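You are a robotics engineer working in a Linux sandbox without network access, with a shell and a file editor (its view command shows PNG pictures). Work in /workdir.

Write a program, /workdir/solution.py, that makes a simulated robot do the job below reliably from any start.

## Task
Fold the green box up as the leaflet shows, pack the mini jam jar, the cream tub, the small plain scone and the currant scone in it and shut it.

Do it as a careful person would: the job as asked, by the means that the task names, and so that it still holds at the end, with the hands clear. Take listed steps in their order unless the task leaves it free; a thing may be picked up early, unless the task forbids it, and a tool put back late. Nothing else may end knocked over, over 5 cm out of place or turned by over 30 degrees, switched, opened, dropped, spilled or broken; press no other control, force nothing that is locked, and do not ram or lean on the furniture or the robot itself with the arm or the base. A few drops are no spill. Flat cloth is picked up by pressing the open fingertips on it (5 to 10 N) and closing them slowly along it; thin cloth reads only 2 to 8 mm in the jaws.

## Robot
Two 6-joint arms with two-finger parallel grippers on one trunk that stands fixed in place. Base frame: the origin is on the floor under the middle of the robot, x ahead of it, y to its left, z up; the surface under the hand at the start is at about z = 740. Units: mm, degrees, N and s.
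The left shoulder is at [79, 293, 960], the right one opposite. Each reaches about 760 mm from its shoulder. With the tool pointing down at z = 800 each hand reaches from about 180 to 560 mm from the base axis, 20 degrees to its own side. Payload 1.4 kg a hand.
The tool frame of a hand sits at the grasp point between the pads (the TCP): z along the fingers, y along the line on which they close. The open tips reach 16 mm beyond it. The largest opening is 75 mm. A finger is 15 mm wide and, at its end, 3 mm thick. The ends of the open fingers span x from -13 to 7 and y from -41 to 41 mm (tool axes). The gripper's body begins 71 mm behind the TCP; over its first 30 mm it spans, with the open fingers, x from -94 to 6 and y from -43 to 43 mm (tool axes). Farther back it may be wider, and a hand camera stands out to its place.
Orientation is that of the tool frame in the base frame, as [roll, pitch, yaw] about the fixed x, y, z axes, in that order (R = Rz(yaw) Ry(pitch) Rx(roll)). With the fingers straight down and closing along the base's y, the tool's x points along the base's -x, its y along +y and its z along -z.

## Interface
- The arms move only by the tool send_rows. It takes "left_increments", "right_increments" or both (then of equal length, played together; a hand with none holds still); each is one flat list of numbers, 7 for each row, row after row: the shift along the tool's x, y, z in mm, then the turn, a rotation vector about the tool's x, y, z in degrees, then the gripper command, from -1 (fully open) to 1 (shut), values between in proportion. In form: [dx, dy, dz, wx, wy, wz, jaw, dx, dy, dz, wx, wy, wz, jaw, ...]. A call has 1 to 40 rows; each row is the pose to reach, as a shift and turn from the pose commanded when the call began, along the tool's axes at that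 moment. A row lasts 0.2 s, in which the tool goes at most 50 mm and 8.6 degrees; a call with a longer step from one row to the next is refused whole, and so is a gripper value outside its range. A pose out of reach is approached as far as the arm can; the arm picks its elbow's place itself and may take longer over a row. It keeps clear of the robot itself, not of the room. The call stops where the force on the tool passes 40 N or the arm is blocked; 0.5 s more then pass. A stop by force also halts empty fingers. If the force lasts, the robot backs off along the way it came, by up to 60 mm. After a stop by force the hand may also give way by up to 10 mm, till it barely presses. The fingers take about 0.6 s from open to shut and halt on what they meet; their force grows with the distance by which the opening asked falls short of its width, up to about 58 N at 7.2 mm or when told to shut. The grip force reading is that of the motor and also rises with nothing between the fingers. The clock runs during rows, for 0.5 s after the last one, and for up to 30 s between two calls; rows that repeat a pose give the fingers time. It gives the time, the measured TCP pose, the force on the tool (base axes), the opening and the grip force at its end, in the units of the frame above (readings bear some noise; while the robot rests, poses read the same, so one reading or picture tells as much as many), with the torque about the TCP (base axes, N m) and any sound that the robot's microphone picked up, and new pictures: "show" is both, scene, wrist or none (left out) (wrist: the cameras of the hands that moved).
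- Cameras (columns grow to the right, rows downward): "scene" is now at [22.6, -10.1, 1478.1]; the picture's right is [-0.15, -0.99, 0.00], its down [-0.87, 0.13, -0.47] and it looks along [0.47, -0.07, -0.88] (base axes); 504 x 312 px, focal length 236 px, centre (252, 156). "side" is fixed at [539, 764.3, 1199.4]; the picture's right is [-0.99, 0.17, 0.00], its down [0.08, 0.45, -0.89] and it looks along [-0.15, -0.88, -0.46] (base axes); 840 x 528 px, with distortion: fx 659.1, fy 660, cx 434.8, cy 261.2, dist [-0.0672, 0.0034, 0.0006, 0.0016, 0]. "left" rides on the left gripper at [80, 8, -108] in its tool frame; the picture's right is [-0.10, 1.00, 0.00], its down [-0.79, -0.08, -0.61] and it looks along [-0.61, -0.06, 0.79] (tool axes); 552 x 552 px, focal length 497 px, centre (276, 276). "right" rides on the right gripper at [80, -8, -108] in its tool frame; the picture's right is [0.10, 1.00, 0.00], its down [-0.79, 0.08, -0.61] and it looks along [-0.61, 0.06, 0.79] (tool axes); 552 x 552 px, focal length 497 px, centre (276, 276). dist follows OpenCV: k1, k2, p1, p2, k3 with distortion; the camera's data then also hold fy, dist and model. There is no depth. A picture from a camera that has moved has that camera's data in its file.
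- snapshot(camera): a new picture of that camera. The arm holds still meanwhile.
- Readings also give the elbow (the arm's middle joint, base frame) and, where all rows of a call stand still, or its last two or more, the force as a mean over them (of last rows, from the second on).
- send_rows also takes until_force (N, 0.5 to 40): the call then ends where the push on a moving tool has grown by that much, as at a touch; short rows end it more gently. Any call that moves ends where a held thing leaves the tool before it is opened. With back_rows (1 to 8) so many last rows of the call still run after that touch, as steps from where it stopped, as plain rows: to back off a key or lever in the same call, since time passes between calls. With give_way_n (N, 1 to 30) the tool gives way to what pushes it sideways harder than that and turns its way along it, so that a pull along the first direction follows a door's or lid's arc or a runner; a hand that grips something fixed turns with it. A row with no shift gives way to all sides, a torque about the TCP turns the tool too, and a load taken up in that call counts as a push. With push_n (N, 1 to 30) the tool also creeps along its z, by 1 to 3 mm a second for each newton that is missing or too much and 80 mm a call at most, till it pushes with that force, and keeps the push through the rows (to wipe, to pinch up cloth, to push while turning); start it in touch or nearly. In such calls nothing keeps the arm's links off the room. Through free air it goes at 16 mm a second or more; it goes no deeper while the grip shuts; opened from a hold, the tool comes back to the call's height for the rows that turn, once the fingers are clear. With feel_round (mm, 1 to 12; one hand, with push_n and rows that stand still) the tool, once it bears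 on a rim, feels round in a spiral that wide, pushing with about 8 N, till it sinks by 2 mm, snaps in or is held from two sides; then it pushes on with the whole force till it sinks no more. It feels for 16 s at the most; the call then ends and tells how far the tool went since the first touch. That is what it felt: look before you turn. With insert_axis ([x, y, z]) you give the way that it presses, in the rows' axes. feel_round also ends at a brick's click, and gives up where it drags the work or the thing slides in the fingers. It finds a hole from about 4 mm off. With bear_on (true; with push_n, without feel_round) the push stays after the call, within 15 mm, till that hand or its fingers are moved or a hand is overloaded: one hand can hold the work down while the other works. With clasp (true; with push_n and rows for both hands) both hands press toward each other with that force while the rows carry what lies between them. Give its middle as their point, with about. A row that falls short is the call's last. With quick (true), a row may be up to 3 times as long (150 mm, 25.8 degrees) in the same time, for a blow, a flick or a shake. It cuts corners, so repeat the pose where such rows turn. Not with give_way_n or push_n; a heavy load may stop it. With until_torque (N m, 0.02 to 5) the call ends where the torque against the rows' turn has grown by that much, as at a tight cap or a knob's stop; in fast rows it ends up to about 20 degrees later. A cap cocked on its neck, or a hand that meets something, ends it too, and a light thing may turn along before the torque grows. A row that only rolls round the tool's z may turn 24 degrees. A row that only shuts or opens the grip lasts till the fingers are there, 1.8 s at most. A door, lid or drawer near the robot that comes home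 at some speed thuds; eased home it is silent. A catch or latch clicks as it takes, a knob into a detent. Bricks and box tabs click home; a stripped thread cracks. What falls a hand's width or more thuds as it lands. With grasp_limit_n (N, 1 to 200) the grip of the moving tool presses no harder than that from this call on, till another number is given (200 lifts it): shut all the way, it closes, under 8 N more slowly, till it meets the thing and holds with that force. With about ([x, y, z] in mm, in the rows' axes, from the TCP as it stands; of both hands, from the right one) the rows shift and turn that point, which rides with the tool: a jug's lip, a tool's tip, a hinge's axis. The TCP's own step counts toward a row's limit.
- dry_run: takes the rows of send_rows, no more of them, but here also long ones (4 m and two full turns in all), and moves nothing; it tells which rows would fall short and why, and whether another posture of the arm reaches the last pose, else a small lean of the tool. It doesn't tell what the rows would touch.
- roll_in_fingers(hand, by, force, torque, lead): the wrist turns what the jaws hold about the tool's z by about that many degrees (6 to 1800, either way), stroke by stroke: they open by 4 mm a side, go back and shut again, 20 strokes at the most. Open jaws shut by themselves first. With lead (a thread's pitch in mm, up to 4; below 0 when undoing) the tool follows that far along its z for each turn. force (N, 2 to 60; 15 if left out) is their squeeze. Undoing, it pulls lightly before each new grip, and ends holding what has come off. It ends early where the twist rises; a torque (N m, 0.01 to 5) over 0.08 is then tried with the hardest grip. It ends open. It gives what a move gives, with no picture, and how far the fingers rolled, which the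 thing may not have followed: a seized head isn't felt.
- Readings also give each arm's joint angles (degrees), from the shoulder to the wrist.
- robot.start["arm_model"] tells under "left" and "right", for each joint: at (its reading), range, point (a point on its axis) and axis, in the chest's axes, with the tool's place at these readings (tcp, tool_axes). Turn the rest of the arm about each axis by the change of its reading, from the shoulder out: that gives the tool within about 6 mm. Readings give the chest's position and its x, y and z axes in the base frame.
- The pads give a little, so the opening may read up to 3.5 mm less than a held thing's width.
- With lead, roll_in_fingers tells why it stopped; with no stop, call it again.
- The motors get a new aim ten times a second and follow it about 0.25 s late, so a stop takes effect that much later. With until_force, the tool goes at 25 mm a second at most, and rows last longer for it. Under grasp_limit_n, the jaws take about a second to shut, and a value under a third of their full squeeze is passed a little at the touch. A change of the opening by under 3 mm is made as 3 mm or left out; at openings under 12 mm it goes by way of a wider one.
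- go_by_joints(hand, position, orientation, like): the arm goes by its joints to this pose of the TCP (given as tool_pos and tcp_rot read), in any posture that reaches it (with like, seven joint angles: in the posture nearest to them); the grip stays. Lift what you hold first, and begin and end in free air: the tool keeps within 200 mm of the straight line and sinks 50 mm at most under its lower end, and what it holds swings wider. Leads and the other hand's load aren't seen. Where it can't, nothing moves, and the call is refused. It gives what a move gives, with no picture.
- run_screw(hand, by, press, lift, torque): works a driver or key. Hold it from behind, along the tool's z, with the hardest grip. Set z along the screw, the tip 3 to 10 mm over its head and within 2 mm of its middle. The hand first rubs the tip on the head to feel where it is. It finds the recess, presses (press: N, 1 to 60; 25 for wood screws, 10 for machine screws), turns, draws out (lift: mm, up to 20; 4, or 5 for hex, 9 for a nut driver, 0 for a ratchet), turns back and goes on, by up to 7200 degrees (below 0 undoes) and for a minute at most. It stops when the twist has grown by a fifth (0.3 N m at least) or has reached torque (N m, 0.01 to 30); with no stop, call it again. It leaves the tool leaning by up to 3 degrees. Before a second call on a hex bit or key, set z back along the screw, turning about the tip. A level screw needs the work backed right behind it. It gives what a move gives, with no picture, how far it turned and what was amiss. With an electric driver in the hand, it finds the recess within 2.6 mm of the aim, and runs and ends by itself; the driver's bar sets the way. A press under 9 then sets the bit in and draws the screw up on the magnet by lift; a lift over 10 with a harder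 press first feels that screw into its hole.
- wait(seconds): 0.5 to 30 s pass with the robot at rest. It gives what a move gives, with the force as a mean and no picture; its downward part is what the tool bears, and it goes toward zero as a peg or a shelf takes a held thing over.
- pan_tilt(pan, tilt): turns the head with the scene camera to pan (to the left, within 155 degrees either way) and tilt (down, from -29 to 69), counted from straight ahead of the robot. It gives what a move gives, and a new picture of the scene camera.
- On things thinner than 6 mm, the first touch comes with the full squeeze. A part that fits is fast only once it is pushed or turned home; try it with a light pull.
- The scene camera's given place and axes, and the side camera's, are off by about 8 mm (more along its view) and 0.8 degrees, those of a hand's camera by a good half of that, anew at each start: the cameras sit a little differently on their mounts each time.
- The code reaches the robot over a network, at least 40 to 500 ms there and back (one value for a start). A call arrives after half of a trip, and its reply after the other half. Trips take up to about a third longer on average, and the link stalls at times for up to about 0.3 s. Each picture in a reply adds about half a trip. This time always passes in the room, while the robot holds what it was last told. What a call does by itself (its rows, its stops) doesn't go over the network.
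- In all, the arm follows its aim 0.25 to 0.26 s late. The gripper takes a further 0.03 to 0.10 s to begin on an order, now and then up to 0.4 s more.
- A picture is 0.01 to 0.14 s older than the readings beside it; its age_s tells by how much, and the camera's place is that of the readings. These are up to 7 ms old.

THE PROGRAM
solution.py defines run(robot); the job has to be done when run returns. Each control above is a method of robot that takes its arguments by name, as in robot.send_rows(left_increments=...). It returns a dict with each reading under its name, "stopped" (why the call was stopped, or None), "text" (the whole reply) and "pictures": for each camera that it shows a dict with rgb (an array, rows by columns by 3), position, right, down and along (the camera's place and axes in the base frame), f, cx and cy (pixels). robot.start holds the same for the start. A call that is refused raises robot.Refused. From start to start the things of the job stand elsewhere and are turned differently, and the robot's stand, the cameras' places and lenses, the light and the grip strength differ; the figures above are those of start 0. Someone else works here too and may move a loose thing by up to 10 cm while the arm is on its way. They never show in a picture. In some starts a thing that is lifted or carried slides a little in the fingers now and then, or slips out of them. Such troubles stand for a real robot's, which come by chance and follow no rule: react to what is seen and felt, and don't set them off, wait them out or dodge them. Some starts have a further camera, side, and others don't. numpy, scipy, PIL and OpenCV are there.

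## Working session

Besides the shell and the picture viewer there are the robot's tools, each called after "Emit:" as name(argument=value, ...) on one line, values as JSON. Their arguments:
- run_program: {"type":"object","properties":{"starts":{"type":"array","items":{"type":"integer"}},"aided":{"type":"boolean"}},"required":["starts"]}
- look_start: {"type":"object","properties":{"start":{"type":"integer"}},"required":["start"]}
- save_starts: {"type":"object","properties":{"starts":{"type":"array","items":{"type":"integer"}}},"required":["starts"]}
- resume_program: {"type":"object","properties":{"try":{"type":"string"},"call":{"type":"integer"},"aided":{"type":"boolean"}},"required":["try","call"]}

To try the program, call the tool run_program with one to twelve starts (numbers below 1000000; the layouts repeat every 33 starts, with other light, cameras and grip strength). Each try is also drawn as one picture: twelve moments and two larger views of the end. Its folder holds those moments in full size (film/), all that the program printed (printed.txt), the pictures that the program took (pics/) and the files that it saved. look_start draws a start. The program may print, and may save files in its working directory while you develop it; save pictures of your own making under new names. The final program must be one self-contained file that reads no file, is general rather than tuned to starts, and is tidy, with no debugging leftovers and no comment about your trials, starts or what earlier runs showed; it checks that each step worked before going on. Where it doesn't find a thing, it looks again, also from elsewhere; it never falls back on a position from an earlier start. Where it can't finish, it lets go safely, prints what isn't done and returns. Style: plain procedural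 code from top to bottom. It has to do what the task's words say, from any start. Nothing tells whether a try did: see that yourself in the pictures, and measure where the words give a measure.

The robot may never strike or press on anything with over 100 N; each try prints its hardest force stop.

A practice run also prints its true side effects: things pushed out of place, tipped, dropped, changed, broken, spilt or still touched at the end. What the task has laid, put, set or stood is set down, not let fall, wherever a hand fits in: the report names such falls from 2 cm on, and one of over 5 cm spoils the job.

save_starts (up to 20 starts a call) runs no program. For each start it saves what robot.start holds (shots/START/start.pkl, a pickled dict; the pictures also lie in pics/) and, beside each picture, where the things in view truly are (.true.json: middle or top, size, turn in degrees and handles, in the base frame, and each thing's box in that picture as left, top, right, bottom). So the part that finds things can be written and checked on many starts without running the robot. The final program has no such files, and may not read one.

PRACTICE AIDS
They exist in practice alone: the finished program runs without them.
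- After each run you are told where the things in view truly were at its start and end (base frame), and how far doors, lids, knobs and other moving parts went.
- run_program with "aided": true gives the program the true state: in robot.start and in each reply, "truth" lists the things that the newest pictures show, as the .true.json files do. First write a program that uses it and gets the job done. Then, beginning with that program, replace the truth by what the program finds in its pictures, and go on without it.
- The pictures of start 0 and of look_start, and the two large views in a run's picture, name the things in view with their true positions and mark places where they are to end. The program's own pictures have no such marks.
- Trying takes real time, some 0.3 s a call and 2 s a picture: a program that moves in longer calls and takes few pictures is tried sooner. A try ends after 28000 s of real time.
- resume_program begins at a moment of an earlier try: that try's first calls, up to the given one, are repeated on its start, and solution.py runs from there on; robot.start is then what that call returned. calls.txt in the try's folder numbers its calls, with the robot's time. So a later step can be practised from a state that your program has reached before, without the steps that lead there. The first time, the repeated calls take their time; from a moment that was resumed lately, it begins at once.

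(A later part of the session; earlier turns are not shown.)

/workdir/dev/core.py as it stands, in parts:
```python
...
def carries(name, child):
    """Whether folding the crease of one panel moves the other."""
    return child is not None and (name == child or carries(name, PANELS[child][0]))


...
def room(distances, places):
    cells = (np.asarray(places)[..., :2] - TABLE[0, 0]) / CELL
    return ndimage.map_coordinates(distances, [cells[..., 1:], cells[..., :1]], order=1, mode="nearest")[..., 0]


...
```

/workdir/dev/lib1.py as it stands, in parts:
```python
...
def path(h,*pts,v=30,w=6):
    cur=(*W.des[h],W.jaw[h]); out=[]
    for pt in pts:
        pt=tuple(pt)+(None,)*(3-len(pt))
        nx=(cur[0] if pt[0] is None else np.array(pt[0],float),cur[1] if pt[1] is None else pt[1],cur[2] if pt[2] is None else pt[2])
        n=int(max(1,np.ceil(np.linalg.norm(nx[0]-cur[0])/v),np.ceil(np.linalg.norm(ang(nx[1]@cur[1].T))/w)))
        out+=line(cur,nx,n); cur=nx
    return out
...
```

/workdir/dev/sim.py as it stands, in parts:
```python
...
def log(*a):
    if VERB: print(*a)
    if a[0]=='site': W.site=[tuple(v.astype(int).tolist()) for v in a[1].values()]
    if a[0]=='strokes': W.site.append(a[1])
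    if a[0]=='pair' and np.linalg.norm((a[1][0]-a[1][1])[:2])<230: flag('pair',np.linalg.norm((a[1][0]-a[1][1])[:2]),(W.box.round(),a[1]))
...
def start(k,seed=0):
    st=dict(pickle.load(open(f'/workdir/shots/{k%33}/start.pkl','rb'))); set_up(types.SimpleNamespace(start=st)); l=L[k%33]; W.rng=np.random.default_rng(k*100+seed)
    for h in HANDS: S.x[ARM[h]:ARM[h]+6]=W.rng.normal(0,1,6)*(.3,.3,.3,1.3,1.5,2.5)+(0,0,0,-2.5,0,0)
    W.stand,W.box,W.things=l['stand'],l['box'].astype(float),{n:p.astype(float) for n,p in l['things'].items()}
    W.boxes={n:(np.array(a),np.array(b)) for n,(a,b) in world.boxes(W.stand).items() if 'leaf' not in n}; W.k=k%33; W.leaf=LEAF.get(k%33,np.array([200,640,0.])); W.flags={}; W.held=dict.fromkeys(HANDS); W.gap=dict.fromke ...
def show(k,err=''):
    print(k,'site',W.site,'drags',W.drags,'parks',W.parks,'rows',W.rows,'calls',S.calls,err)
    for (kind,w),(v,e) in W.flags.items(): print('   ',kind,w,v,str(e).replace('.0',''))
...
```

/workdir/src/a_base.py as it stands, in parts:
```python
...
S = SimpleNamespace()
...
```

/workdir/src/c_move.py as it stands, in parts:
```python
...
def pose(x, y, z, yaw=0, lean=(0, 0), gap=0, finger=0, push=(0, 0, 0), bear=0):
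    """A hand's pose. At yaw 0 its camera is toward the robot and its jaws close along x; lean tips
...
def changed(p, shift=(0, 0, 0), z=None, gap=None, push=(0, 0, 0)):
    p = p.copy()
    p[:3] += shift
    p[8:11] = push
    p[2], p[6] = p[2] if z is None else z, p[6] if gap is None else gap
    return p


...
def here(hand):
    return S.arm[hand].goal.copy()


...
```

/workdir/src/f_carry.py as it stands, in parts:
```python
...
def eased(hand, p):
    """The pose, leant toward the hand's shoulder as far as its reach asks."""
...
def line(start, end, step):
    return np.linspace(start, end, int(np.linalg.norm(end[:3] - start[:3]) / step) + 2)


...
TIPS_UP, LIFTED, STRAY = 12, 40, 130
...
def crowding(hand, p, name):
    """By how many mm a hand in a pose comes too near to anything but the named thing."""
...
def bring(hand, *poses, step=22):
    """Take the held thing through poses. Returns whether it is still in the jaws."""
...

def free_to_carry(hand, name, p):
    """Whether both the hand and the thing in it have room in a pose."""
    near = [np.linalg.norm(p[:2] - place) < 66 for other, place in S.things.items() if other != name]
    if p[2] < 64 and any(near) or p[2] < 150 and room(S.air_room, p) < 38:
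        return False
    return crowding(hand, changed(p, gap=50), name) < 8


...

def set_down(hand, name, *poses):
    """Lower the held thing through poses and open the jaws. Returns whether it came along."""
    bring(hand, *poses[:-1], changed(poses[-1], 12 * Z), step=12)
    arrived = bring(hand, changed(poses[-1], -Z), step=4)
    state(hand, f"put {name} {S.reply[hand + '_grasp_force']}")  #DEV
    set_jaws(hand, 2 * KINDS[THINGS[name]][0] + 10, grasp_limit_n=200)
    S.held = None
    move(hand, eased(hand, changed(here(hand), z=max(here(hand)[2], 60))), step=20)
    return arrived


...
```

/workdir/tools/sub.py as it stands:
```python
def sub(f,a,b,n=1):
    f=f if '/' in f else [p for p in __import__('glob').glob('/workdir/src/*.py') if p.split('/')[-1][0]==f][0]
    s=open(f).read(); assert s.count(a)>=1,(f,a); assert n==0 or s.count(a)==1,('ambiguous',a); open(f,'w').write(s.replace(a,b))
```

```bash
cd /workdir && cat > /tmp/ed2.py <<'EOF'
import sys; sys.path.insert(0,'tools')
from sub import sub
s=open('src/f_carry.py').read()
a=s.index('def free_to_carry'); b=s.index('def set_down')
s=s[:a]+'''def laden_crowding(hand, name, p):
    """By how many mm a hand, and the thing in it, come too near to anything else."""
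    lack = [66 - np.linalg.norm(p[:2] - place) for other, place in S.things.items() if other != name and p[2] < 64]
    lack += [38 - room(S.air_room, p)] * (p[2] < 150)
    return crowding(hand, changed(p, gap=50), name) + max([0, *lack])


def carry(hand, name, p):
    """Carry the held thing to above a pose. It goes round what is in the way rather than high over it."""
    way, least = (p - here(hand))[:3] * (1, 1, 0), np.inf
    aside = np.cross(Z, way) / max(np.linalg.norm(way), 1)
    for height, detour in [*itertools.product((LIFTED, 66, 100), (0, 60, -60, 130, -130)), (160, 0)]:
        cost = (height / 40) ** 2 + abs(detour) / 50
        if cost < least:
            start, end = changed(here(hand), z=height), changed(p, z=height)
            middle = changed((start + end) / 2, detour * aside)
            poses = [eased(hand, q) for q in [*line(start, middle, 45), *line(middle, end, 45)[1:]]]
            cost += max(laden_crowding(hand, name, q) for q in poses[1:])
            if cost <= least:
                least, best = cost, poses
                chosen = height, detour  #DEV
    log("carry", *chosen, round(np.linalg.norm(way)), np.round(least))  #DEV
    return bring(hand, *best)


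'''+s[b:]
s=s.replace("lack += [38 - room(S.air_room, p)] * (p[2] < 150)","lack += [38 - room(S.air_room, p)] if p[2] < 150 else []")
open('src/f_carry.py','w').write(s)
s=open('dev/sim.py').read()
s=s.replace("    if a[0]=='strokes'","    if a[0]=='carry': W.carries.append(tuple(int(min(v,999)) for v in a[1:]))\n    if a[0]=='strokes'").replace("W.site=None","W.site=None; W.carries=[]").replace("'calls',S.calls,err)","'calls',S.calls,err); print('    carries',W.carries)")
open('dev/sim.py','w').write(s)
EOF
python3 /tmp/ed2.py && tools/x.sh && time python3 dev/sim.py all > /tmp/sim_all.txt 2>&1; grep -c . /tmp/sim_all.txt; grep -E "FAILED|Error|Trace" /tmp/sim_all.txt; grep -E "^[0-9]+ site|carries" /tmp/sim_all.txt | sed 's/site.*drags/drags/' | paste - - | cut -c1-260; grep -E "bring|carry" /tmp/sim_all.txt | grep -v carries | cut -c1-150 | head -50
```

```text
109
0 drags 2 parks 4 rows 3003 calls 325 	    carries [(40, 0, 127, 1), (40, 0, 182, 1), (66, 0, 208, 3), (40, 0, 63, 1), (40, 0, 199, 1), (40, 0, 233, 1), (40, 0, 289, 1), (40, 0, 321, 1)]
1 drags 11 parks 3 rows 3572 calls 361 	    carries [(40, 0, 220, 1), (40, 0, 37, 1), (100, -130, 289, 9), (40, 0, 199, 1), (66, 60, 432, 4), (40, 0, 205, 1), (40, 0, 333, 1)]
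2 drags 1 parks 2 rows 2795 calls 298 	    carries [(40, 0, 350, 1), (40, 0, 120, 1), (40, 0, 295, 1), (40, 0, 373, 1), (40, 0, 229, 1), (40, 0, 288, 1)]
3 drags 3 parks 2 rows 2904 calls 310 	    carries [(40, 0, 191, 1), (40, 0, 336, 1), (40, 0, 265, 1), (40, 0, 193, 1), (40, 0, 233, 1), (40, 0, 315, 1)]
4 drags 2 parks 4 rows 2987 calls 327 	    carries [(40, 0, 175, 1), (40, 0, 74, 1), (40, 0, 171, 1), (40, 0, 85, 1), (40, 0, 193, 1), (40, 0, 202, 1), (40, 0, 233, 1), (40, 0, 295, 1)]
5 drags 1 parks 3 rows 2866 calls 309 	    carries [(40, 0, 205, 1), (40, -60, 197, 2), (66, 0, 186, 3), (40, 0, 294, 1), (40, 0, 222, 1), (40, 0, 320, 1), (40, 0, 289, 1)]
6 drags 2 parks 4 rows 3017 calls 327 	    carries [(66, 0, 223, 3), (40, 0, 77, 1), (40, -60, 214, 2), (40, 0, 24, 1), (40, 0, 231, 1), (40, 0, 210, 1), (40, 0, 261, 1), (40, 0, 309, 1)]
7 drags 3 parks 4 rows 3053 calls 330 	    carries [(40, 0, 75, 1), (40, 0, 208, 1), (40, 0, 121, 1), (40, 0, 202, 1), (40, 0, 205, 1), (40, 0, 298, 1), (40, 0, 150, 1), (40, 0, 246, 1)]
8 drags 2 parks 2 rows 2833 calls 303 	    carries [(66, 0, 253, 3), (40, 0, 120, 1), (40, 0, 318, 1), (40, 0, 201, 1), (40, 0, 183, 1), (40, 0, 323, 1)]
9 drags 2 parks 3 rows 2932 calls 314 	    carries [(40, 0, 196, 1), (40, 0, 112, 1), (40, 0, 142, 1), (40, 0, 202, 1), (40, 0, 222, 1), (40, 0, 264, 1), (40, 0, 293, 1)]
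10 drags 3 parks 3 rows 2949 calls 320 	    carries [(40, 0, 85, 1), (40, 0, 150, 1), (40, 0, 37, 1), (40, 0, 254, 1), (40, 0, 203, 1), (40, 0, 193, 1), (40, 0, 213, 1)]
11 drags 4 parks 4 rows 3185 calls 335 	    carries [(40, 0, 128, 1), (40, 0, 227, 1), (40, 0, 269, 1), (40, 0, 136, 1), (40, 0, 202, 1), (40, 0, 236, 1), (40, 0, 275, 1), (40, 0, 280, 1)]
12 drags 1 parks 4 rows 2971 calls 322 	    carries [(40, 0, 110, 1), (40, 0, 202, 1), (40, 0, 81, 1), (40, 60, 226, 2), (40, 0, 196, 1), (40, 0, 222, 1), (40, 0, 285, 1), (40, 0, 320, 1)]
13 drags 3 parks 4 rows 3062 calls 332 	    carries [(66, -60, 247, 5), (40, 0, 111, 1), (40, -60, 230, 2), (40, 0, 69, 1), (40, 0, 317, 1), (40, 0, 206, 1), (40, 0, 205, 1), (40, 0, 287, 1)]
14 drags 1 parks 3 rows 2854 calls 309 	    carries [(40, 0, 297, 1), (40, 0, 157, 1), (40, 0, 229, 1), (40, 0, 318, 1), (40, 0, 207, 1), (40, 0, 250, 1), (40, 0, 297, 1)]
15 drags 1 parks 4 rows 2928 calls 320 	    carries [(40, 0, 61, 1), (40, 0, 31, 1), (40, 0, 116, 1), (66, 0, 240, 3), (40, 0, 205, 1), (40, 0, 219, 1), (40, 0, 314, 1), (40, 0, 283, 1)]
16 drags 1 parks 3 rows 2860 calls 309 	    carries [(40, 0, 44, 1), (40, 0, 44, 1), (40, 0, 64, 1), (40, 0, 343, 1), (40, 0, 202, 1), (40, 0, 285, 1), (40, 0, 295, 1)]
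17 drags 3 parks 4 rows 3080 calls 333 	    carries [(40, 0, 140, 1), (40, 0, 127, 1), (40, 0, 82, 1), (40, 0, 160, 1), (40, 0, 194, 1), (40, 0, 229, 1), (40, 0, 332, 1), (40, 0, 290, 1)]
18 drags 3 parks 3 rows 3074 calls 328 	    carries [(40, 0, 213, 1), (40, 0, 103, 1), (40, -60, 278, 2), (40, 0, 347, 1), (40, 0, 210, 1), (40, 0, 224, 1), (40, 0, 351, 1)]
19 drags 4 parks 2 rows 2966 calls 313 	    carries [(40, 0, 36, 1), (40, 0, 192, 1), (40, 60, 363, 2), (40, 0, 214, 1), (40, 0, 262, 1), (40, 0, 295, 1)]
20 drags 4 parks 3 rows 3056 calls 326 	    carries [(40, -60, 293, 2), (40, 0, 88, 1), (40, 0, 184, 1), (40, 0, 226, 1), (40, 0, 194, 1), (40, 0, 226, 1), (40, 0, 294, 1)]
21 drags 4 parks 3 rows 3063 calls 326 	    carries [(40, 0, 263, 1), (40, 0, 110, 1), (40, 0, 150, 1), (40, 0, 329, 1), (40, 0, 264, 3), (40, 0, 189, 1), (40, 0, 307, 1)]
22 drags 3 parks 3 rows 2966 calls 319 	    carries [(40, 0, 169, 1), (40, 0, 114, 1), (40, 0, 72, 1), (40, 60, 360, 2), (40, 0, 196, 1), (40, 0, 210, 1), (40, 0, 233, 1)]
23 drags 7 parks 4 rows 3294 calls 351 	    carries [(40, -60, 220, 2), (40, 0, 248, 1), (40, 0, 224, 1), (40, 0, 64, 1), (40, 0, 393, 1), (40, 0, 238, 1), (40, 0, 201, 1), (40, 0, 205, 1)]
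24 drags 1 parks 3 rows 2844 calls 309 	    carries [(40, 0, 157, 1), (40, 0, 113, 1), (40, 0, 68, 1), (40, 0, 299, 1), (40, 0, 212, 1), (40, 0, 255, 1), (40, 0, 304, 1)]
25 drags 1 parks 4 rows 2945 calls 321 	    carries [(40, 0, 310, 1), (40, 0, 122, 1), (66, 0, 234, 3), (40, 0, 225, 1), (40, 0, 393, 1), (40, 0, 202, 1), (40, 0, 307, 1), (40, 0, 298, 1)]
26 drags 3 parks 4 rows 3082 calls 330 	    carries [(40, 0, 117, 1), (40, 0, 38, 1), (40, 0, 246, 1), (40, 0, 368, 1), (40, 0, 279, 1), (40, 0, 202, 1), (40, 0, 283, 1), (40, 0, 328, 1)]
27 drags 1 parks 2 rows 2791 calls 298 	    carries [(40, 0, 80, 1), (40, -60, 271, 2), (40, 0, 322, 1), (40, 0, 359, 1), (40, 0, 201, 1), (40, 0, 205, 1)]
28 drags 2 parks 3 rows 2925 calls 315 	    carries [(40, 0, 79, 1), (40, 0, 164, 1), (40, -60, 208, 2), (40, 0, 194, 1), (40, 0, 227, 1), (40, 0, 287, 1), (40, 0, 334, 1)]
30 drags 4 parks 2 rows 2958 calls 313 	    carries [(40, 0, 82, 1), (40, 0, 79, 1), (40, 0, 267, 1), (40, 0, 244, 1), (40, 0, 205, 1), (40, 0, 282, 1)]
29 drags 8 parks 4 rows 3712 calls 367 	    carries [(40, -130, 394, 4), (40, 0, 445, 1), (66, 0, 373, 3), (66, 60, 512, 4), (40, 0, 340, 1), (40, 0, 190, 1), (40, 0, 282, 1), (40, 0, 351, 1)]
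31 drags 3 parks 4 rows 3050 calls 330 	    carries [(40, 0, 259, 1), (40, 0, 129, 1), (40, 0, 221, 1), (40, 0, 29, 1), (40, 0, 343, 1), (40, 0, 213, 1), (40, 0, 301, 1), (40, 0, 296, 1)]
32 drags 3 parks 4 rows 3118 calls 332 	    carries [(40, -60, 229, 2), (40, 0, 177, 1), (40, 0, 176, 1), (40, 0, 178, 1), (40, 0, 194, 1), (40, 0, 241, 1), (40, 0, 279, 1), (40, 0, 290, 1)]
    leaflet set_down/bring 3 [392, 618, 11, -9, -5, -32]
    leaflet grip/bring 10 [393, 619, 21, -10, -4, -24]
    thing carry/bring 2 ('jar', [488, 340], [478, 461, 40, 12, 10, -46])
    blank-leaflet bring_blank/drag -25 [-209, 460, 39]
    bend hold_front/carry_box -7 ('right', [-191, 348, 74, 88, 18, 7])
    box-leaflet hold_front/carry_box -15 [-145, 378, 0]
    box-leaflet fold_left/carry_box -15 [-145, 378, 0]
real	5m51.223s
user	11m10.908s
sys	0m13.708s
```

```bash
cd /workdir && grep -v carries /tmp/sim_all.txt | sed 's/site.*drags/drags/' | grep -B1 -E "^    " | cut -c1-170 | head -90
```

```text
2 drags 1 parks 2 rows 2795 calls 298 
    leaflet set_down/bring 3 [392, 618, 11, -9, -5, -32]
    leaflet set_down/set_jaws 3 [392, 618, 11, -9, -5, -32]
    leaflet grip/bring 10 [393, 619, 21, -10, -4, -24]
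--
16 drags 1 parks 3 rows 2860 calls 309 
    arms fold_left/fold_front_ear 9 [16, 336, 43, -15, -12, -8]
    bend fold_wings/leave_tuck -4 ('right', [195, 466, 256, 88, 60, 2])
--
21 drags 4 parks 3 rows 3063 calls 326 
    platform drag/drag 6 [206, 357, 3, 0, 20, -25]
    leaflet fold_first_ear/draw_up_ear 5 [217, 467, 1, -8, 14, -2]
    leaflet fold_first_ear/fold_back_ear 3 [204, 480, 3, -8, 48, -17]
    arms fold_left/fold_front_ear 9 [16, 336, 43, -15, -12, -8]
    platform fold_box/stand_back_wall 0 [175, 407, 42, 0, 0, -53]
    thing carry/bring 2 ('jar', [488, 340], [478, 461, 40, 12, 10, -46])
    bend fold_wings/leave_tuck -3 ('right', [195, 456, 256, 88, 60, 2])
--
23 drags 7 parks 4 rows 3294 calls 351 
    thing drag/drag 0 ('first scone', [-449, 438], [-362, 358, 3, 0, -25, 0])
--
29 drags 8 parks 4 rows 3712 calls 367 
    blank-leaflet bring_blank/drag -25 [-209, 460, 39]
    rack drag/drag 5 ('rack cane', [-415, 370, 3, -90, 0, -25])
    leaflet drag/drag -6 [-91, 441, 3, 0, 25, 0]
    bend fold_first_ear/draw_up_ear -4 ('right', [-76, 419, 42, -20, -19, -19])
    arms fold_box/fold_front_wall 7 [-215, 296, 90, 87, 25, -33]
    arms fold_front_wall/let_go 8 [-276, 417, 3, -5, -20, 8]
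    bend fold_left/hold_front -10 ('right', [-180, 358, 113, 88, 18, 9])
    bend hold_front/set_jaws -9 ('right', [-191, 352, 81, 88, 18, 9])
    bend hold_front/carry_box -7 ('right', [-191, 348, 74, 88, 18, 7])
    box-leaflet hold_front/carry_box -15 [-145, 378, 0]
    box-leaflet fold_left/carry_box -15 [-145, 378, 0]
    box-leaflet stand_by/travel -15 [-145, 378, 0]
    box-leaflet fold_left/raise_side -15 [-145, 378, 0]
    box-leaflet raise_side/travel -15 [-145, 378, 0]
    box-leaflet fold_left/let_go -15 [-145, 378, 0]
    box-leaflet hold_front/travel -15 [-145, 378, 0]
    box-leaflet fold_right/hold_front -15 [-145, 378, 0]
    box-leaflet hold_front/set_jaws -15 [-145, 378, 0]
    box-leaflet fold_front_ear/travel -15 [-145, 378, 0]
    box-leaflet fold_right/fold_front_ear -15 [-145, 378, 0]
    box-leaflet fold_right/raise_side -15 [-145, 378, 0]
    box-leaflet swing_back_wall/travel -15 [-145, 378, 0]
    box-leaflet stand_back_wall/swing_back_wall -15 [-145, 378, 0]
    box-leaflet swing_back_wall/set_jaws -15 [-145, 378, 0]
    box-leaflet fold_box/stand_back_wall -15 [-145, 378, 0]
    bend fold_wings/fold_wing -6 ('left', [-322, 447, 133, -85, -54, 7])
    bend fold_wings/hold_tuck -8 ('left', [-245, 455, 245, -88, -60, 2])
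    bend fold_wings/leave_tuck -5 ('left', [-265, 408, 239, -114, -63, -24])
    bend close_lid/crush_tuck -9 ('right', [-151, 388, 229, 0, 22, 0])
--
32 drags 3 parks 4 rows 3118 calls 332 
    rack pick/grip 4 ('rack rack', [-366, 476, 12, 9, 5, -32])
```

Emit:
run_program(starts=[689,722,788,664,683,2113,2129,2200,2201,2202,2203,2204], aided=true)

```text
start 689: the program ran to its end; ended at 1260 s after 538 calls; force stops 0; side effects: none; picture: runs/120_start689/film.png
truly, at the start (base frame, mm): green box middle [471.0, 192.0, 742.0], turned -47.0 degrees; mini jam jar middle [352.0, -271.0, 761.0], turned -131.0 degrees; green box inside top [474.0, 195.0, 744.0], turned -47.0 degrees; cream tub middle [219.0, 62.0, 757.0], turned 8.0 degrees; small plain scone middle [273.0, 431.0, 758.0], turned -168.0 degrees; currant scone middle [447.0, 449.0, 758.0], turned 175.0 degrees; green box front wall middle [402.0, 128.0, 743.0], turned to 0.0 degrees (shut 90.0, open 0.0); striped candy cane middle [299.0, 534.0, 786.0], turned -90.0 degrees; green box left inner wall middle [329.0, 345.0, 742.0], turned to 0.1 degrees (shut 90.0, open 0.0); green box left wall top middle [353.0, 319.0, 742.0], turned to 0.1 degrees (shut 90.0, open 0.0); green box left front ear middle [316.0, 222.0, 742.0], turned to -0.0 degrees (shut 90.0, open 0.0); gingerbread chimney middle [399.0, 537.0, 784.0], turned -90.0 degrees; green box left outer wall middle [378.0, 292.0, 742.0], turned to 0.2 degrees (shut 90.0, open 0.0); green box right front ear middle [490.0, 35.0, 744.0], turned to 1.2 degrees (shut 90.0, open 0.0); pointed fir biscuit middle [349.0, 572.0, 791.0], turned -90.0 degrees; green box left back ear middle [453.0, 349.0, 742.0],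 turned to 0.2 degrees (shut 90.0, open 0.0)
truly, at the end (base frame, mm): green box middle [378.0, 161.0, 741.0], turned -90.0 degrees; mini jam jar middle [405.0, 141.0, 764.0], turned -137.0 degrees; green box inside top [382.0, 161.0, 743.0], turned -90.0 degrees; cream tub middle [359.0, 179.0, 760.0], turned -149.0 degrees; small plain scone middle [400.0, 206.0, 761.0], turned 138.0 degrees; currant scone middle [356.0, 114.0, 761.0], turned 106.0 degrees; striped candy cane middle [299.0, 534.0, 786.0], turned -90.0 degrees; green box left wall top middle [378.0, 262.0, 808.0], turned to 82.0 degrees (shut 90.0, open 0.0); gingerbread chimney middle [399.0, 537.0, 784.0], turned -90.0 degrees; pointed fir biscuit middle [349.0, 572.0, 791.0], turned -90.0 degrees; green box left front ear middle [343.0, 261.0, 774.0], turned to 89.6 degrees (shut 90.0, open 0.0); green box left outer wall middle [378.0, 265.0, 775.0], turned to 89.6 degrees (shut 90.0, open 0.0); green box left lid wing middle [378.0, 253.0, 781.0], turned to 91.5 degrees (shut 90.0, open 0.0); green box left inner wall middle [378.0, 258.0, 776.0], turned to 97.3 degrees (shut 90.0, open 0.0); gingerbread fence middle [299.0, 618.0, 770.0], turned -90.0 degrees; green box left back ear middle [411.0, 262.0, 773.0], turned to 89.6 degrees (shut 90.0, open 0.0)
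truly, parts that move: green box front wall turns from 90 (shut) to 0 (open) degrees: 0 at the start, 0 to 159.8 on the way, 89.2 at the end; green box left inner wall turns from 90 (shut) to 0 (open) degrees: 0.1 at the start, 0 to 104.4 on the way, 97.3 at the end; green box left wall top turns from 90 (shut) to 0 (open) degrees: 0.1 at the start, 0 to 98.5 on the way, 82 at the end; green box left front ear turns from 90 (shut) to 0 (open) degrees: -0 at the start, -73 to 172 on the way, 89.6 at the end; green box left outer wall turns from 90 (shut) to 0 (open) degrees: 0.2 at the start, -0.1 to 90.4 on the way, 89.6 at the end; green box right front ear turns from 90 (shut) to 0 (open) degrees: 1.2 at the start, -73 to 172 on the way, 89.5 at the end; green box left back ear turns from 90 (shut) to 0 (open) degrees: 0.2 at the start, 0.2 to 172 on the way, 89.6 at the end; green box back wall turns from 90 (shut) to 0 (open) degrees: 0.1 at the start, -0.1 to 92.2 on the way, 91.1 at the end

start 722: the program ran to its end; ended at 1134 s after 554 calls; force stops 0; side effects: none; picture: runs/120_start722/film.png
truly, at the start (base frame, mm): green box middle [471.0, 192.0, 742.0], turned -47.0 degrees; mini jam jar middle [352.0, -271.0, 761.0], turned -131.0 degrees; green box inside top [474.0, 195.0, 744.0], turned -47.0 degrees; cream tub middle [219.0, 62.0, 757.0], turned 8.0 degrees; small plain scone middle [273.0, 431.0, 758.0], turned -168.0 degrees; currant scone middle [447.0, 449.0, 758.0], turned 175.0 degrees; green box left front ear middle [316.0, 222.0, 742.0], turned to -0.0 degrees (shut 90.0, open 0.0); green box left inner wall middle [329.0, 345.0, 742.0], turned to 0.1 degrees (shut 90.0, open 0.0); green box left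 wall top middle [353.0, 319.0, 742.0], turned to 0.1 degrees (shut 90.0, open 0.0); green box left outer wall middle [378.0, 292.0, 742.0], turned to 0.2 degrees (shut 90.0, open 0.0); green box front wall middle [402.0, 128.0, 743.0], turned to 0.0 degrees (shut 90.0, open 0.0); green box left back ear middle [453.0, 349.0, 742.0], turned to 0.2 degrees (shut 90.0, open 0.0); striped candy cane middle [299.0, 534.0, 786.0], turned -90.0 degrees; green box right front ear middle [490.0, 35.0, 744.0], turned to 1.2 degrees (shut 90.0, open 0.0); gingerbread chimney middle [399.0, 537.0, 784.0], turned -90.0 degrees; pointed fir biscuit middle [349.0, 572.0, 791.0], turned -90.0 degrees
truly, at the end (base frame, mm): green box middle [380.0, 155.0, 741.0], turned -89.0 degrees; mini jam jar middle [405.0, 137.0, 764.0], turned -135.0 degrees; green box inside top [384.0, 155.0, 743.0], turned -89.0 degrees; cream tub middle [360.0, 104.0, 760.0], turned -165.0 degrees; small plain scone middle [399.0, 198.0, 761.0], turned 119.0 degrees; currant scone middle [359.0, 170.0, 761.0], turned -12.0 degrees; striped candy cane middle [299.0, 534.0, 786.0], turned -90.0 degrees; green box left wall top middle [378.0, 255.0, 808.0], turned to 80.8 degrees (shut 90.0, open 0.0); gingerbread chimney middle [399.0, 537.0, 784.0], turned -90.0 degrees; pointed fir biscuit middle [349.0, 572.0, 791.0], turned -90.0 degrees; green box left front ear middle [344.0, 254.0, 774.0], turned to 89.6 degrees (shut 90.0, open 0.0); green box left outer wall middle [378.0, 258.0, 775.0], turned to 89.6 degrees (shut 90.0, open 0.0); green box left lid wing middle [379.0, 247.0, 781.0], turned to 90.2 degrees (shut 90.0, open 0.0); green box left inner wall middle [378.0, 251.0, 776.0], turned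 to 98.5 degrees (shut 90.0, open 0.0); gingerbread fence middle [299.0, 618.0, 770.0], turned -90.0 degrees; green box left back ear middle [411.0, 255.0, 773.0], turned to 89.6 degrees (shut 90.0, open 0.0)
truly, parts that move: green box left front ear turns from 90 (shut) to 0 (open) degrees: -0 at the start, -72.4 to 172 on the way, 89.6 at the end; green box left inner wall turns from 90 (shut) to 0 (open) degrees: 0.1 at the start, 0 to 110.2 on the way, 98.5 at the end; green box left wall top turns from 90 (shut) to 0 (open) degrees: 0.1 at the start, 0 to 99.1 on the way, 80.8 at the end; green box left outer wall turns from 90 (shut) to 0 (open) degrees: 0.2 at the start, -0.1 to 90.4 on the way, 89.6 at the end; green box front wall turns from 90 (shut) to 0 (open) degrees: 0 at the start, 0 to 159.6 on the way, 89.2 at the end; green box left back ear turns from 90 (shut) to 0 (open) degrees: 0.2 at the start, 0.2 to 172 on the way, 89.6 at the end; green box right front ear turns from 90 (shut) to 0 (open) degrees: 1.2 at the start, -72.4 to 172 on the way, 89.5 at the end; green box back wall turns from 90 (shut) to 0 (open) degrees: 0.1 at the start, -0.1 to 92.2 on the way, 91.1 at the end

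start 788: the program ran to its end; ended at 1315 s after 530 calls; force stops 0; side effects: none; picture: runs/120_start788/film.png
truly, at the start (base frame, mm): green box middle [471.0, 192.0, 742.0], turned -47.0 degrees; mini jam jar middle [352.0, -271.0, 761.0], turned -131.0 degrees; green box inside top [474.0, 195.0, 744.0], turned -47.0 degrees; cream tub middle [219.0, 62.0, 757.0], turned 8.0 degrees; small plain scone middle [273.0, 431.0, 758.0], turned -168.0 degrees; currant scone middle [447.0, 449.0, 758.0], turned 175.0 degrees; striped candy cane middle [299.0, 534.0, 786.0], turned -90.0 degrees; gingerbread fence middle [299.0, 618.0, 770.0], turned -90.0 degrees; red door biscuit middle [299.0, 701.0, 777.0], turned -90.0 degrees; flat-topped fir biscuit middle [349.0, 668.0, 785.0], turned -90.0 degrees; pointed fir biscuit middle [349.0, 572.0, 791.0], turned -90.0 degrees; gingerbread side wall middle [399.0, 651.0, 784.0], turned -90.0 degrees; green box front wall middle [402.0, 128.0, 743.0], turned to 0.0 degrees (shut 90.0, open 0.0); gingerbread chimney middle [399.0, 537.0, 784.0], turned -90.0 degrees; slotted biscuit stand middle [399.0, 620.0, 751.0], turned -90.0 degrees; gingerbread roof panel middle [449.0, 620.0, 798.0], turned -90.0 degrees
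truly, at the end (base frame, mm): green box middle [375.0, 159.0, 741.0], turned -89.0 degrees; mini jam jar middle [401.0, 141.0, 764.0], turned -136.0 degrees; green box inside top [379.0, 159.0, 743.0], turned -89.0 degrees; cream tub middle [355.0, 174.0, 760.0], turned -127.0 degrees; small plain scone middle [397.0, 202.0, 761.0], turned 120.0 degrees; currant scone middle [355.0, 110.0, 761.0], turned 44.0 degrees; striped candy cane middle [299.0, 534.0, 786.0], turned -90.0 degrees; green box left wall top middle [373.0, 259.0, 808.0], turned to 82.3 degrees (shut 90.0, open 0.0); gingerbread chimney middle [399.0, 537.0, 784.0], turned -90.0 degrees; pointed fir biscuit middle [349.0, 572.0, 791.0], turned -90.0 degrees; green box left front ear middle [339.0, 258.0, 774.0], turned to 89.7 degrees (shut 90.0, open 0.0); green box left outer wall middle [373.0, 262.0, 775.0], turned to 89.6 degrees (shut 90.0, open 0.0); green box left lid wing middle [374.0, 250.0, 781.0], turned to 91.8 degrees (shut 90.0, open 0.0); green box left inner wall middle [373.0, 255.0, 776.0], turned to 97.1 degrees (shut 90.0, open 0.0); gingerbread fence middle [299.0, 618.0, 770.0], turned -90.0 degrees; green box left back ear middle [407.0, 260.0, 773.0], turned to 89.6 degrees (shut 90.0, open 0.0)
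truly, parts that move: green box front wall turns from 90 (shut) to 0 (open) degrees: 0 at the start, 0 to 159.1 on the way, 89.2 at the end; green box left front ear turns from 90 (shut) to 0 (open) degrees: -0 at the start, -70.9 to 172 on the way, 89.7 at the end; green box right front ear turns from 90 (shut) to 0 (open) degrees: 1.2 at the start, -70.9 to 172 on the way, 89.5 at the end; green box left inner wall turns from 90 (shut) to 0 (open) degrees: 0.1 at the start, 0 to 109.5 on the way, 97.1 at the end; green box left wall top turns from 90 (shut) to 0 (open) degrees: 0.1 at the start, 0 to 99.7 on the way, 82.3 at the end; green box left outer wall turns from 90 (shut) to 0 (open) degrees: 0.2 at the start, -0.1 to 90.4 on the way, 89.6 at the end; green box left back ear turns from 90 (shut) to 0 (open) degrees: 0.2 at the start, 0.2 to 172 on the way, 89.6 at the end; green box back wall turns from 90 (shut) to 0 (open) degrees: 0.1 at the start, -0 to 92.2 on the way, 91.1 at the end

start 664: the program ran to its end; ended at 653 s after 312 calls; force stops 0; side effects: none; picture: runs/120_start664/film.png
truly, at the start (base frame, mm): green box middle [445.0, 59.0, 741.0], turned -79.0 degrees; mini jam jar middle [374.0, -241.0, 761.0], turned 53.0 degrees; green box inside top [449.0, 60.0, 743.0], turned -79.0 degrees; cream tub middle [462.0, -248.0, 757.0], turned -144.0 degrees; small plain scone middle [606.0, 343.0, 758.0], turned 78.0 degrees; currant scone middle [445.0, 377.0, 758.0], turned -150.0 degrees; green box right front ear middle [377.0, -83.0, 741.0], turned to -0.0 degrees (shut 90.0, open 0.0); green box front wall middle [353.0, 42.0, 741.0], turned to 0.0 degrees (shut 90.0, open 0.0); green box right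 outer wall middle [470.0, -75.0, 741.0], turned to 0.0 degrees (shut 90.0, open 0.0); green box right wall top middle [477.0, -111.0, 741.0], turned to 0.0 degrees (shut 90.0, open 0.0); green box right inner wall middle [484.0, -146.0, 741.0], turned to 0.0 degrees (shut 90.0, open 0.0); green box left front ear middle [330.0, 168.0, 741.0], turned to -0.0 degrees (shut 90.0, open 0.0); green box left inner wall middle [407.0, 264.0, 741.0], turned to 0.0 degrees (shut 90.0, open 0.0); green box left wall top middle [414.0, 229.0, 741.0], turned to 0.0 degrees (shut 90.0, open 0.0); green box left outer wall middle [420.0, 194.0, 741.0], turned to 0.0 degrees (shut 90.0, open 0.0); green box right back ear middle [560.0, -49.0, 741.0], turned to 0.0 degrees (shut 90.0, open 0.0)
truly, at the end (base frame, mm): green box middle [378.0, 15.0, 741.0], turned -90.0 degrees; mini jam jar middle [367.0, -412.0, 761.0], turned 22.0 degrees; green box inside top [382.0, 15.0, 743.0], turned -90.0 degrees; cream tub middle [476.0, -413.0, 757.0], turned -167.0 degrees; small plain scone middle [606.0, 343.0, 758.0], turned 78.0 degrees; currant scone middle [508.0, 419.0, 758.0], turned -147.0 degrees; striped candy cane middle [349.0, 534.0, 786.0], turned -90.0 degrees; pointed fir biscuit middle [399.0, 572.0, 791.0], turned -90.0 degrees; gingerbread chimney middle [449.0, 537.0, 784.0], turned -90.0 degrees; gingerbread fence middle [349.0, 618.0, 770.0], turned -90.0 degrees; green box right inner wall middle [379.0, -169.0, 809.0], turned to 1.2 degrees (shut 90.0, open 0.0); gingerbread side wall middle [449.0, 651.0, 784.0], turned -90.0 degrees; green box left lid wing middle [440.0, 132.0, 868.0], turned to 0.0 degrees (shut 90.0, open 0.0); gingerbread roof panel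 middle [499.0, 620.0, 798.0], turned -90.0 degrees; red door biscuit middle [349.0, 701.0, 777.0], turned -90.0 degrees; green box right wall top middle [379.0, -142.0, 786.0], turned to 1.2 degrees (shut 90.0, open 0.0)
truly, parts that move: green box right front ear turns from 90 (shut) to 0 (open) degrees: -0 at the start, -73.3 to 172 on the way, 91.4 at the end; green box front wall turns from 90 (shut) to 0 (open) degrees: 0 at the start, 0 to 159.8 on the way, 88.5 at the end; green box right outer wall turns from 90 (shut) to 0 (open) degrees: 0 at the start, 0 to 87.4 on the way, 39.3 at the end; green box right wall top turns from 90 (shut) to 0 (open) degrees: 0 at the start, -0.2 to 6.8 on the way, 1.2 at the end; green box right inner wall turns from 90 (shut) to 0 (open) degrees: 0 at the start, -0.1 to 6.1 on the way, 1.2 at the end; green box left front ear turns from 90 (shut) to 0 (open) degrees: -0 at the start, -73.3 to 172 on the way, 89.5 at the end; green box left inner wall turns from 90 (shut) to 0 (open) degrees: 0 at the start, -0.1 to 106.3 on the way, 90.3 at the end; green box left wall top turns from 90 (shut) to 0 (open) degrees: 0 at the start, -0.3 to 98.5 on the way, 89.1 at the end
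Not done: the box is not folded, packed, shut. Reason: the left side wall does not lock.

start 683: the program ran to its end; ended at 1227 s after 497 calls; force stops 0; side effects: none; picture: runs/120_start683/film.png
truly, at the start (base frame, mm): green box middle [444.0, 213.0, 742.0], turned -59.0 degrees; mini jam jar middle [505.0, -182.0, 761.0], turned 75.0 degrees; green box inside top [447.0, 215.0, 743.0], turned -59.0 degrees; cream tub middle [433.0, -154.0, 757.0], turned -9.0 degrees; small plain scone middle [620.0, 322.0, 761.0], turned -52.0 degrees; currant scone middle [627.0, 425.0, 761.0], turned 0.0 degrees; green box left front ear middle [299.0, 275.0, 741.0], turned to 0.0 degrees (shut 90.0, open 0.0); green box left outer wall middle [374.0, 331.0, 742.0], turned to 0.0 degrees (shut 90.0, open 0.0); green box left wall top middle [356.0, 362.0, 742.0], turned to -0.0 degrees (shut 90.0, open 0.0); green box left inner wall middle [337.0, 393.0, 742.0], turned to 0.0 degrees (shut 90.0, open 0.0); green box front wall middle [362.0, 165.0, 741.0], turned to 0.0 degrees (shut 90.0, open 0.0); green box left back ear middle [459.0, 370.0, 742.0], turned to 0.0 degrees (shut 90.0, open 0.0); green box right front ear middle [428.0, 56.0, 742.0], turned to -0.0 degrees (shut 90.0, open 0.0); green box back wall middle [525.0, 261.0, 741.0], turned to -0.0 degrees (shut 90.0, open 0.0); striped candy cane middle [399.0, 534.0, 786.0], turned -90.0 degrees; green box left lid wing middle [546.0, 409.0, 741.0], turned to 0.0 degrees (shut 90.0, open 0.0)
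truly, at the end (base frame, mm): green box middle [387.0, -2.0, 741.0], turned -90.0 degrees; mini jam jar middle [365.0, 13.0, 764.0], turned 60.0 degrees; green box inside top [391.0, -2.0, 743.0], turned -90.0 degrees; cream tub middle [364.0, -48.0, 760.0], turned -2.0 degrees; small plain scone middle [410.0, -19.0, 761.0], turned -77.0 degrees; currant scone middle [405.0, 43.0, 761.0], turned -13.0 degrees; striped candy cane middle [399.0, 534.0, 786.0], turned -90.0 degrees; pointed fir biscuit middle [449.0, 572.0, 791.0], turned -90.0 degrees; gingerbread chimney middle [499.0, 537.0, 784.0], turned -90.0 degrees; gingerbread fence middle [399.0, 618.0, 770.0], turned -90.0 degrees; green box left wall top middle [388.0, 98.0, 808.0], turned to 82.6 degrees (shut 90.0, open 0.0); flat-topped fir biscuit middle [449.0, 668.0, 785.0], turned -90.0 degrees; red door biscuit middle [399.0, 701.0, 777.0], turned -90.0 degrees; green box right wall top middle [387.0, -102.0, 808.0], turned to 82.4 degrees (shut 90.0, open 0.0); green box left front ear middle [354.0, 98.0, 774.0], turned to 89.7 degrees (shut 90.0, open 0.0); gingerbread side wall middle [499.0, 651.0, 784.0], turned -90.0 degrees
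truly, parts that move: green box left front ear turns from 90 (shut) to 0 (open) degrees: 0 at the start, -74.5 to 172 on the way, 89.7 at the end; green box left outer wall turns from 90 (shut) to 0 (open) degrees: 0 at the start, 0 to 90.4 on the way, 89.6 at the end; green box left wall top turns from 90 (shut) to 0 (open) degrees: -0 at the start, -0.3 to 98.4 on the way, 82.6 at the end; green box left inner wall turns from 90 (shut) to 0 (open) degrees: 0 at the start, -0.2 to 111.5 on the way, 96.7 at the end; green box front wall turns from 90 (shut) to 0 (open) degrees: 0 at the start, 0 to 160.3 on the way, 89.2 at the end; green box left back ear turns from 90 (shut) to 0 (open) degrees: 0 at the start, -0.4 to 171.1 on the way, 89.6 at the end; green box right front ear turns from 90 (shut) to 0 (open) degrees: -0 at the start, -74.5 to 172 on the way, 89.6 at the end; green box back wall turns from 90 (shut) to 0 (open) degrees: -0 at the start, -0 to 91.1 on the way, 91.1 at the end

start 2113: the program ran to its end; ended at 1063 s after 521 calls; force stops 0; side effects: none; picture: runs/120_start2113/film.png
truly, at the start (base frame, mm): green box middle [499.0, 203.0, 742.0], turned 135.0 degrees; mini jam jar middle [411.0, -196.0, 761.0], turned 112.0 degrees; green box inside top [496.0, 201.0, 743.0], turned 135.0 degrees; cream tub middle [520.0, -319.0, 757.0], turned -59.0 degrees; small plain scone middle [421.0, 407.0, 758.0], turned -68.0 degrees; currant scone middle [651.0, 391.0, 758.0], turned 141.0 degrees; green box tuck flap middle [304.0, 6.0, 742.0], turned to 0.0 degrees (shut 90.0, open 0.0); striped candy cane middle [349.0, 484.0, 786.0], turned -90.0 degrees; green box lid middle [367.0, 70.0, 742.0], turned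 to -0.0 degrees (shut 90.0, open 0.0); gingerbread fence middle [349.0, 568.0, 770.0], turned -90.0 degrees; green box left lid wing middle [450.0, -13.0, 742.0], turned to -0.0 degrees (shut 90.0, open 0.0); pointed fir biscuit middle [399.0, 522.0, 791.0], turned -90.0 degrees; green box right lid wing middle [283.0, 151.0, 742.0], turned to -0.0 degrees (shut 90.0, open 0.0); red door biscuit middle [349.0, 651.0, 777.0], turned -90.0 degrees; flat-topped fir biscuit middle [399.0, 618.0, 785.0], turned -90.0 degrees; gingerbread chimney middle [449.0, 487.0, 784.0], turned -90.0 degrees
truly, at the end (base frame, mm): green box middle [385.0, 1.0, 741.0], turned -91.0 degrees; mini jam jar middle [360.0, -45.0, 764.0], turned 95.0 degrees; green box inside top [389.0, 1.0, 743.0], turned -91.0 degrees; cream tub middle [362.0, 17.0, 760.0], turned -62.0 degrees; small plain scone middle [404.0, -15.0, 761.0], turned -106.0 degrees; currant scone middle [407.0, 46.0, 761.0], turned 132.0 degrees; striped candy cane middle [349.0, 484.0, 786.0], turned -90.0 degrees; pointed fir biscuit middle [399.0, 522.0, 791.0], turned -90.0 degrees; gingerbread chimney middle [449.0, 487.0, 784.0], turned -90.0 degrees; gingerbread fence middle [349.0, 568.0, 770.0], turned -90.0 degrees; flat-topped fir biscuit middle [399.0, 618.0, 785.0], turned -90.0 degrees; gingerbread side wall middle [449.0, 601.0, 784.0], turned -90.0 degrees; red door biscuit middle [349.0, 651.0, 777.0], turned -90.0 degrees; gingerbread roof panel middle [499.0, 570.0, 798.0], turned -90.0 degrees; slotted biscuit stand middle [449.0, 570.0, 751.0], turned -90.0 degrees; doorway gable middle [549.0, 570.0, 815.0], turned -90.0 degrees
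truly, parts that move: green box tuck flap turns from 90 (shut) to 0 (open) degrees: 0 at the start, -0.4 to 110.7 on the way, 88.6 at the end; green box lid turns from 90 (shut) to 0 (open) degrees: -0 at the start, -7.1 to 91.1 on the way, 91 at the end; green box left lid wing turns from 90 (shut) to 0 (open) degrees: -0 at the start, -0 to 172 on the way, 90.1 at the end; green box right lid wing turns from 90 (shut) to 0 (open) degrees: -0 at the start, -0 to 172 on the way, 90.9 at the end; green box right inner wall turns from 90 (shut) to 0 (open) degrees: -0 at the start, -0 to 105.1 on the way, 96.2 at the end; green box back wall turns from 90 (shut) to 0 (open) degrees: 0 at the start, -0.1 to 91.1 on the way, 91.1 at the end; green box right wall top turns from 90 (shut) to 0 (open) degrees: -0 at the start, -0 to 98.8 on the way, 83.1 at the end; green box right outer wall turns from 90 (shut) to 0 (open) degrees: 0 at the start, 0 to 90.4 on the way, 89.6 at the end

start 2129: the program ran to its end; ended at 1098 s after 485 calls; force stops 0; side effects: none; picture: runs/120_start2129/film.png
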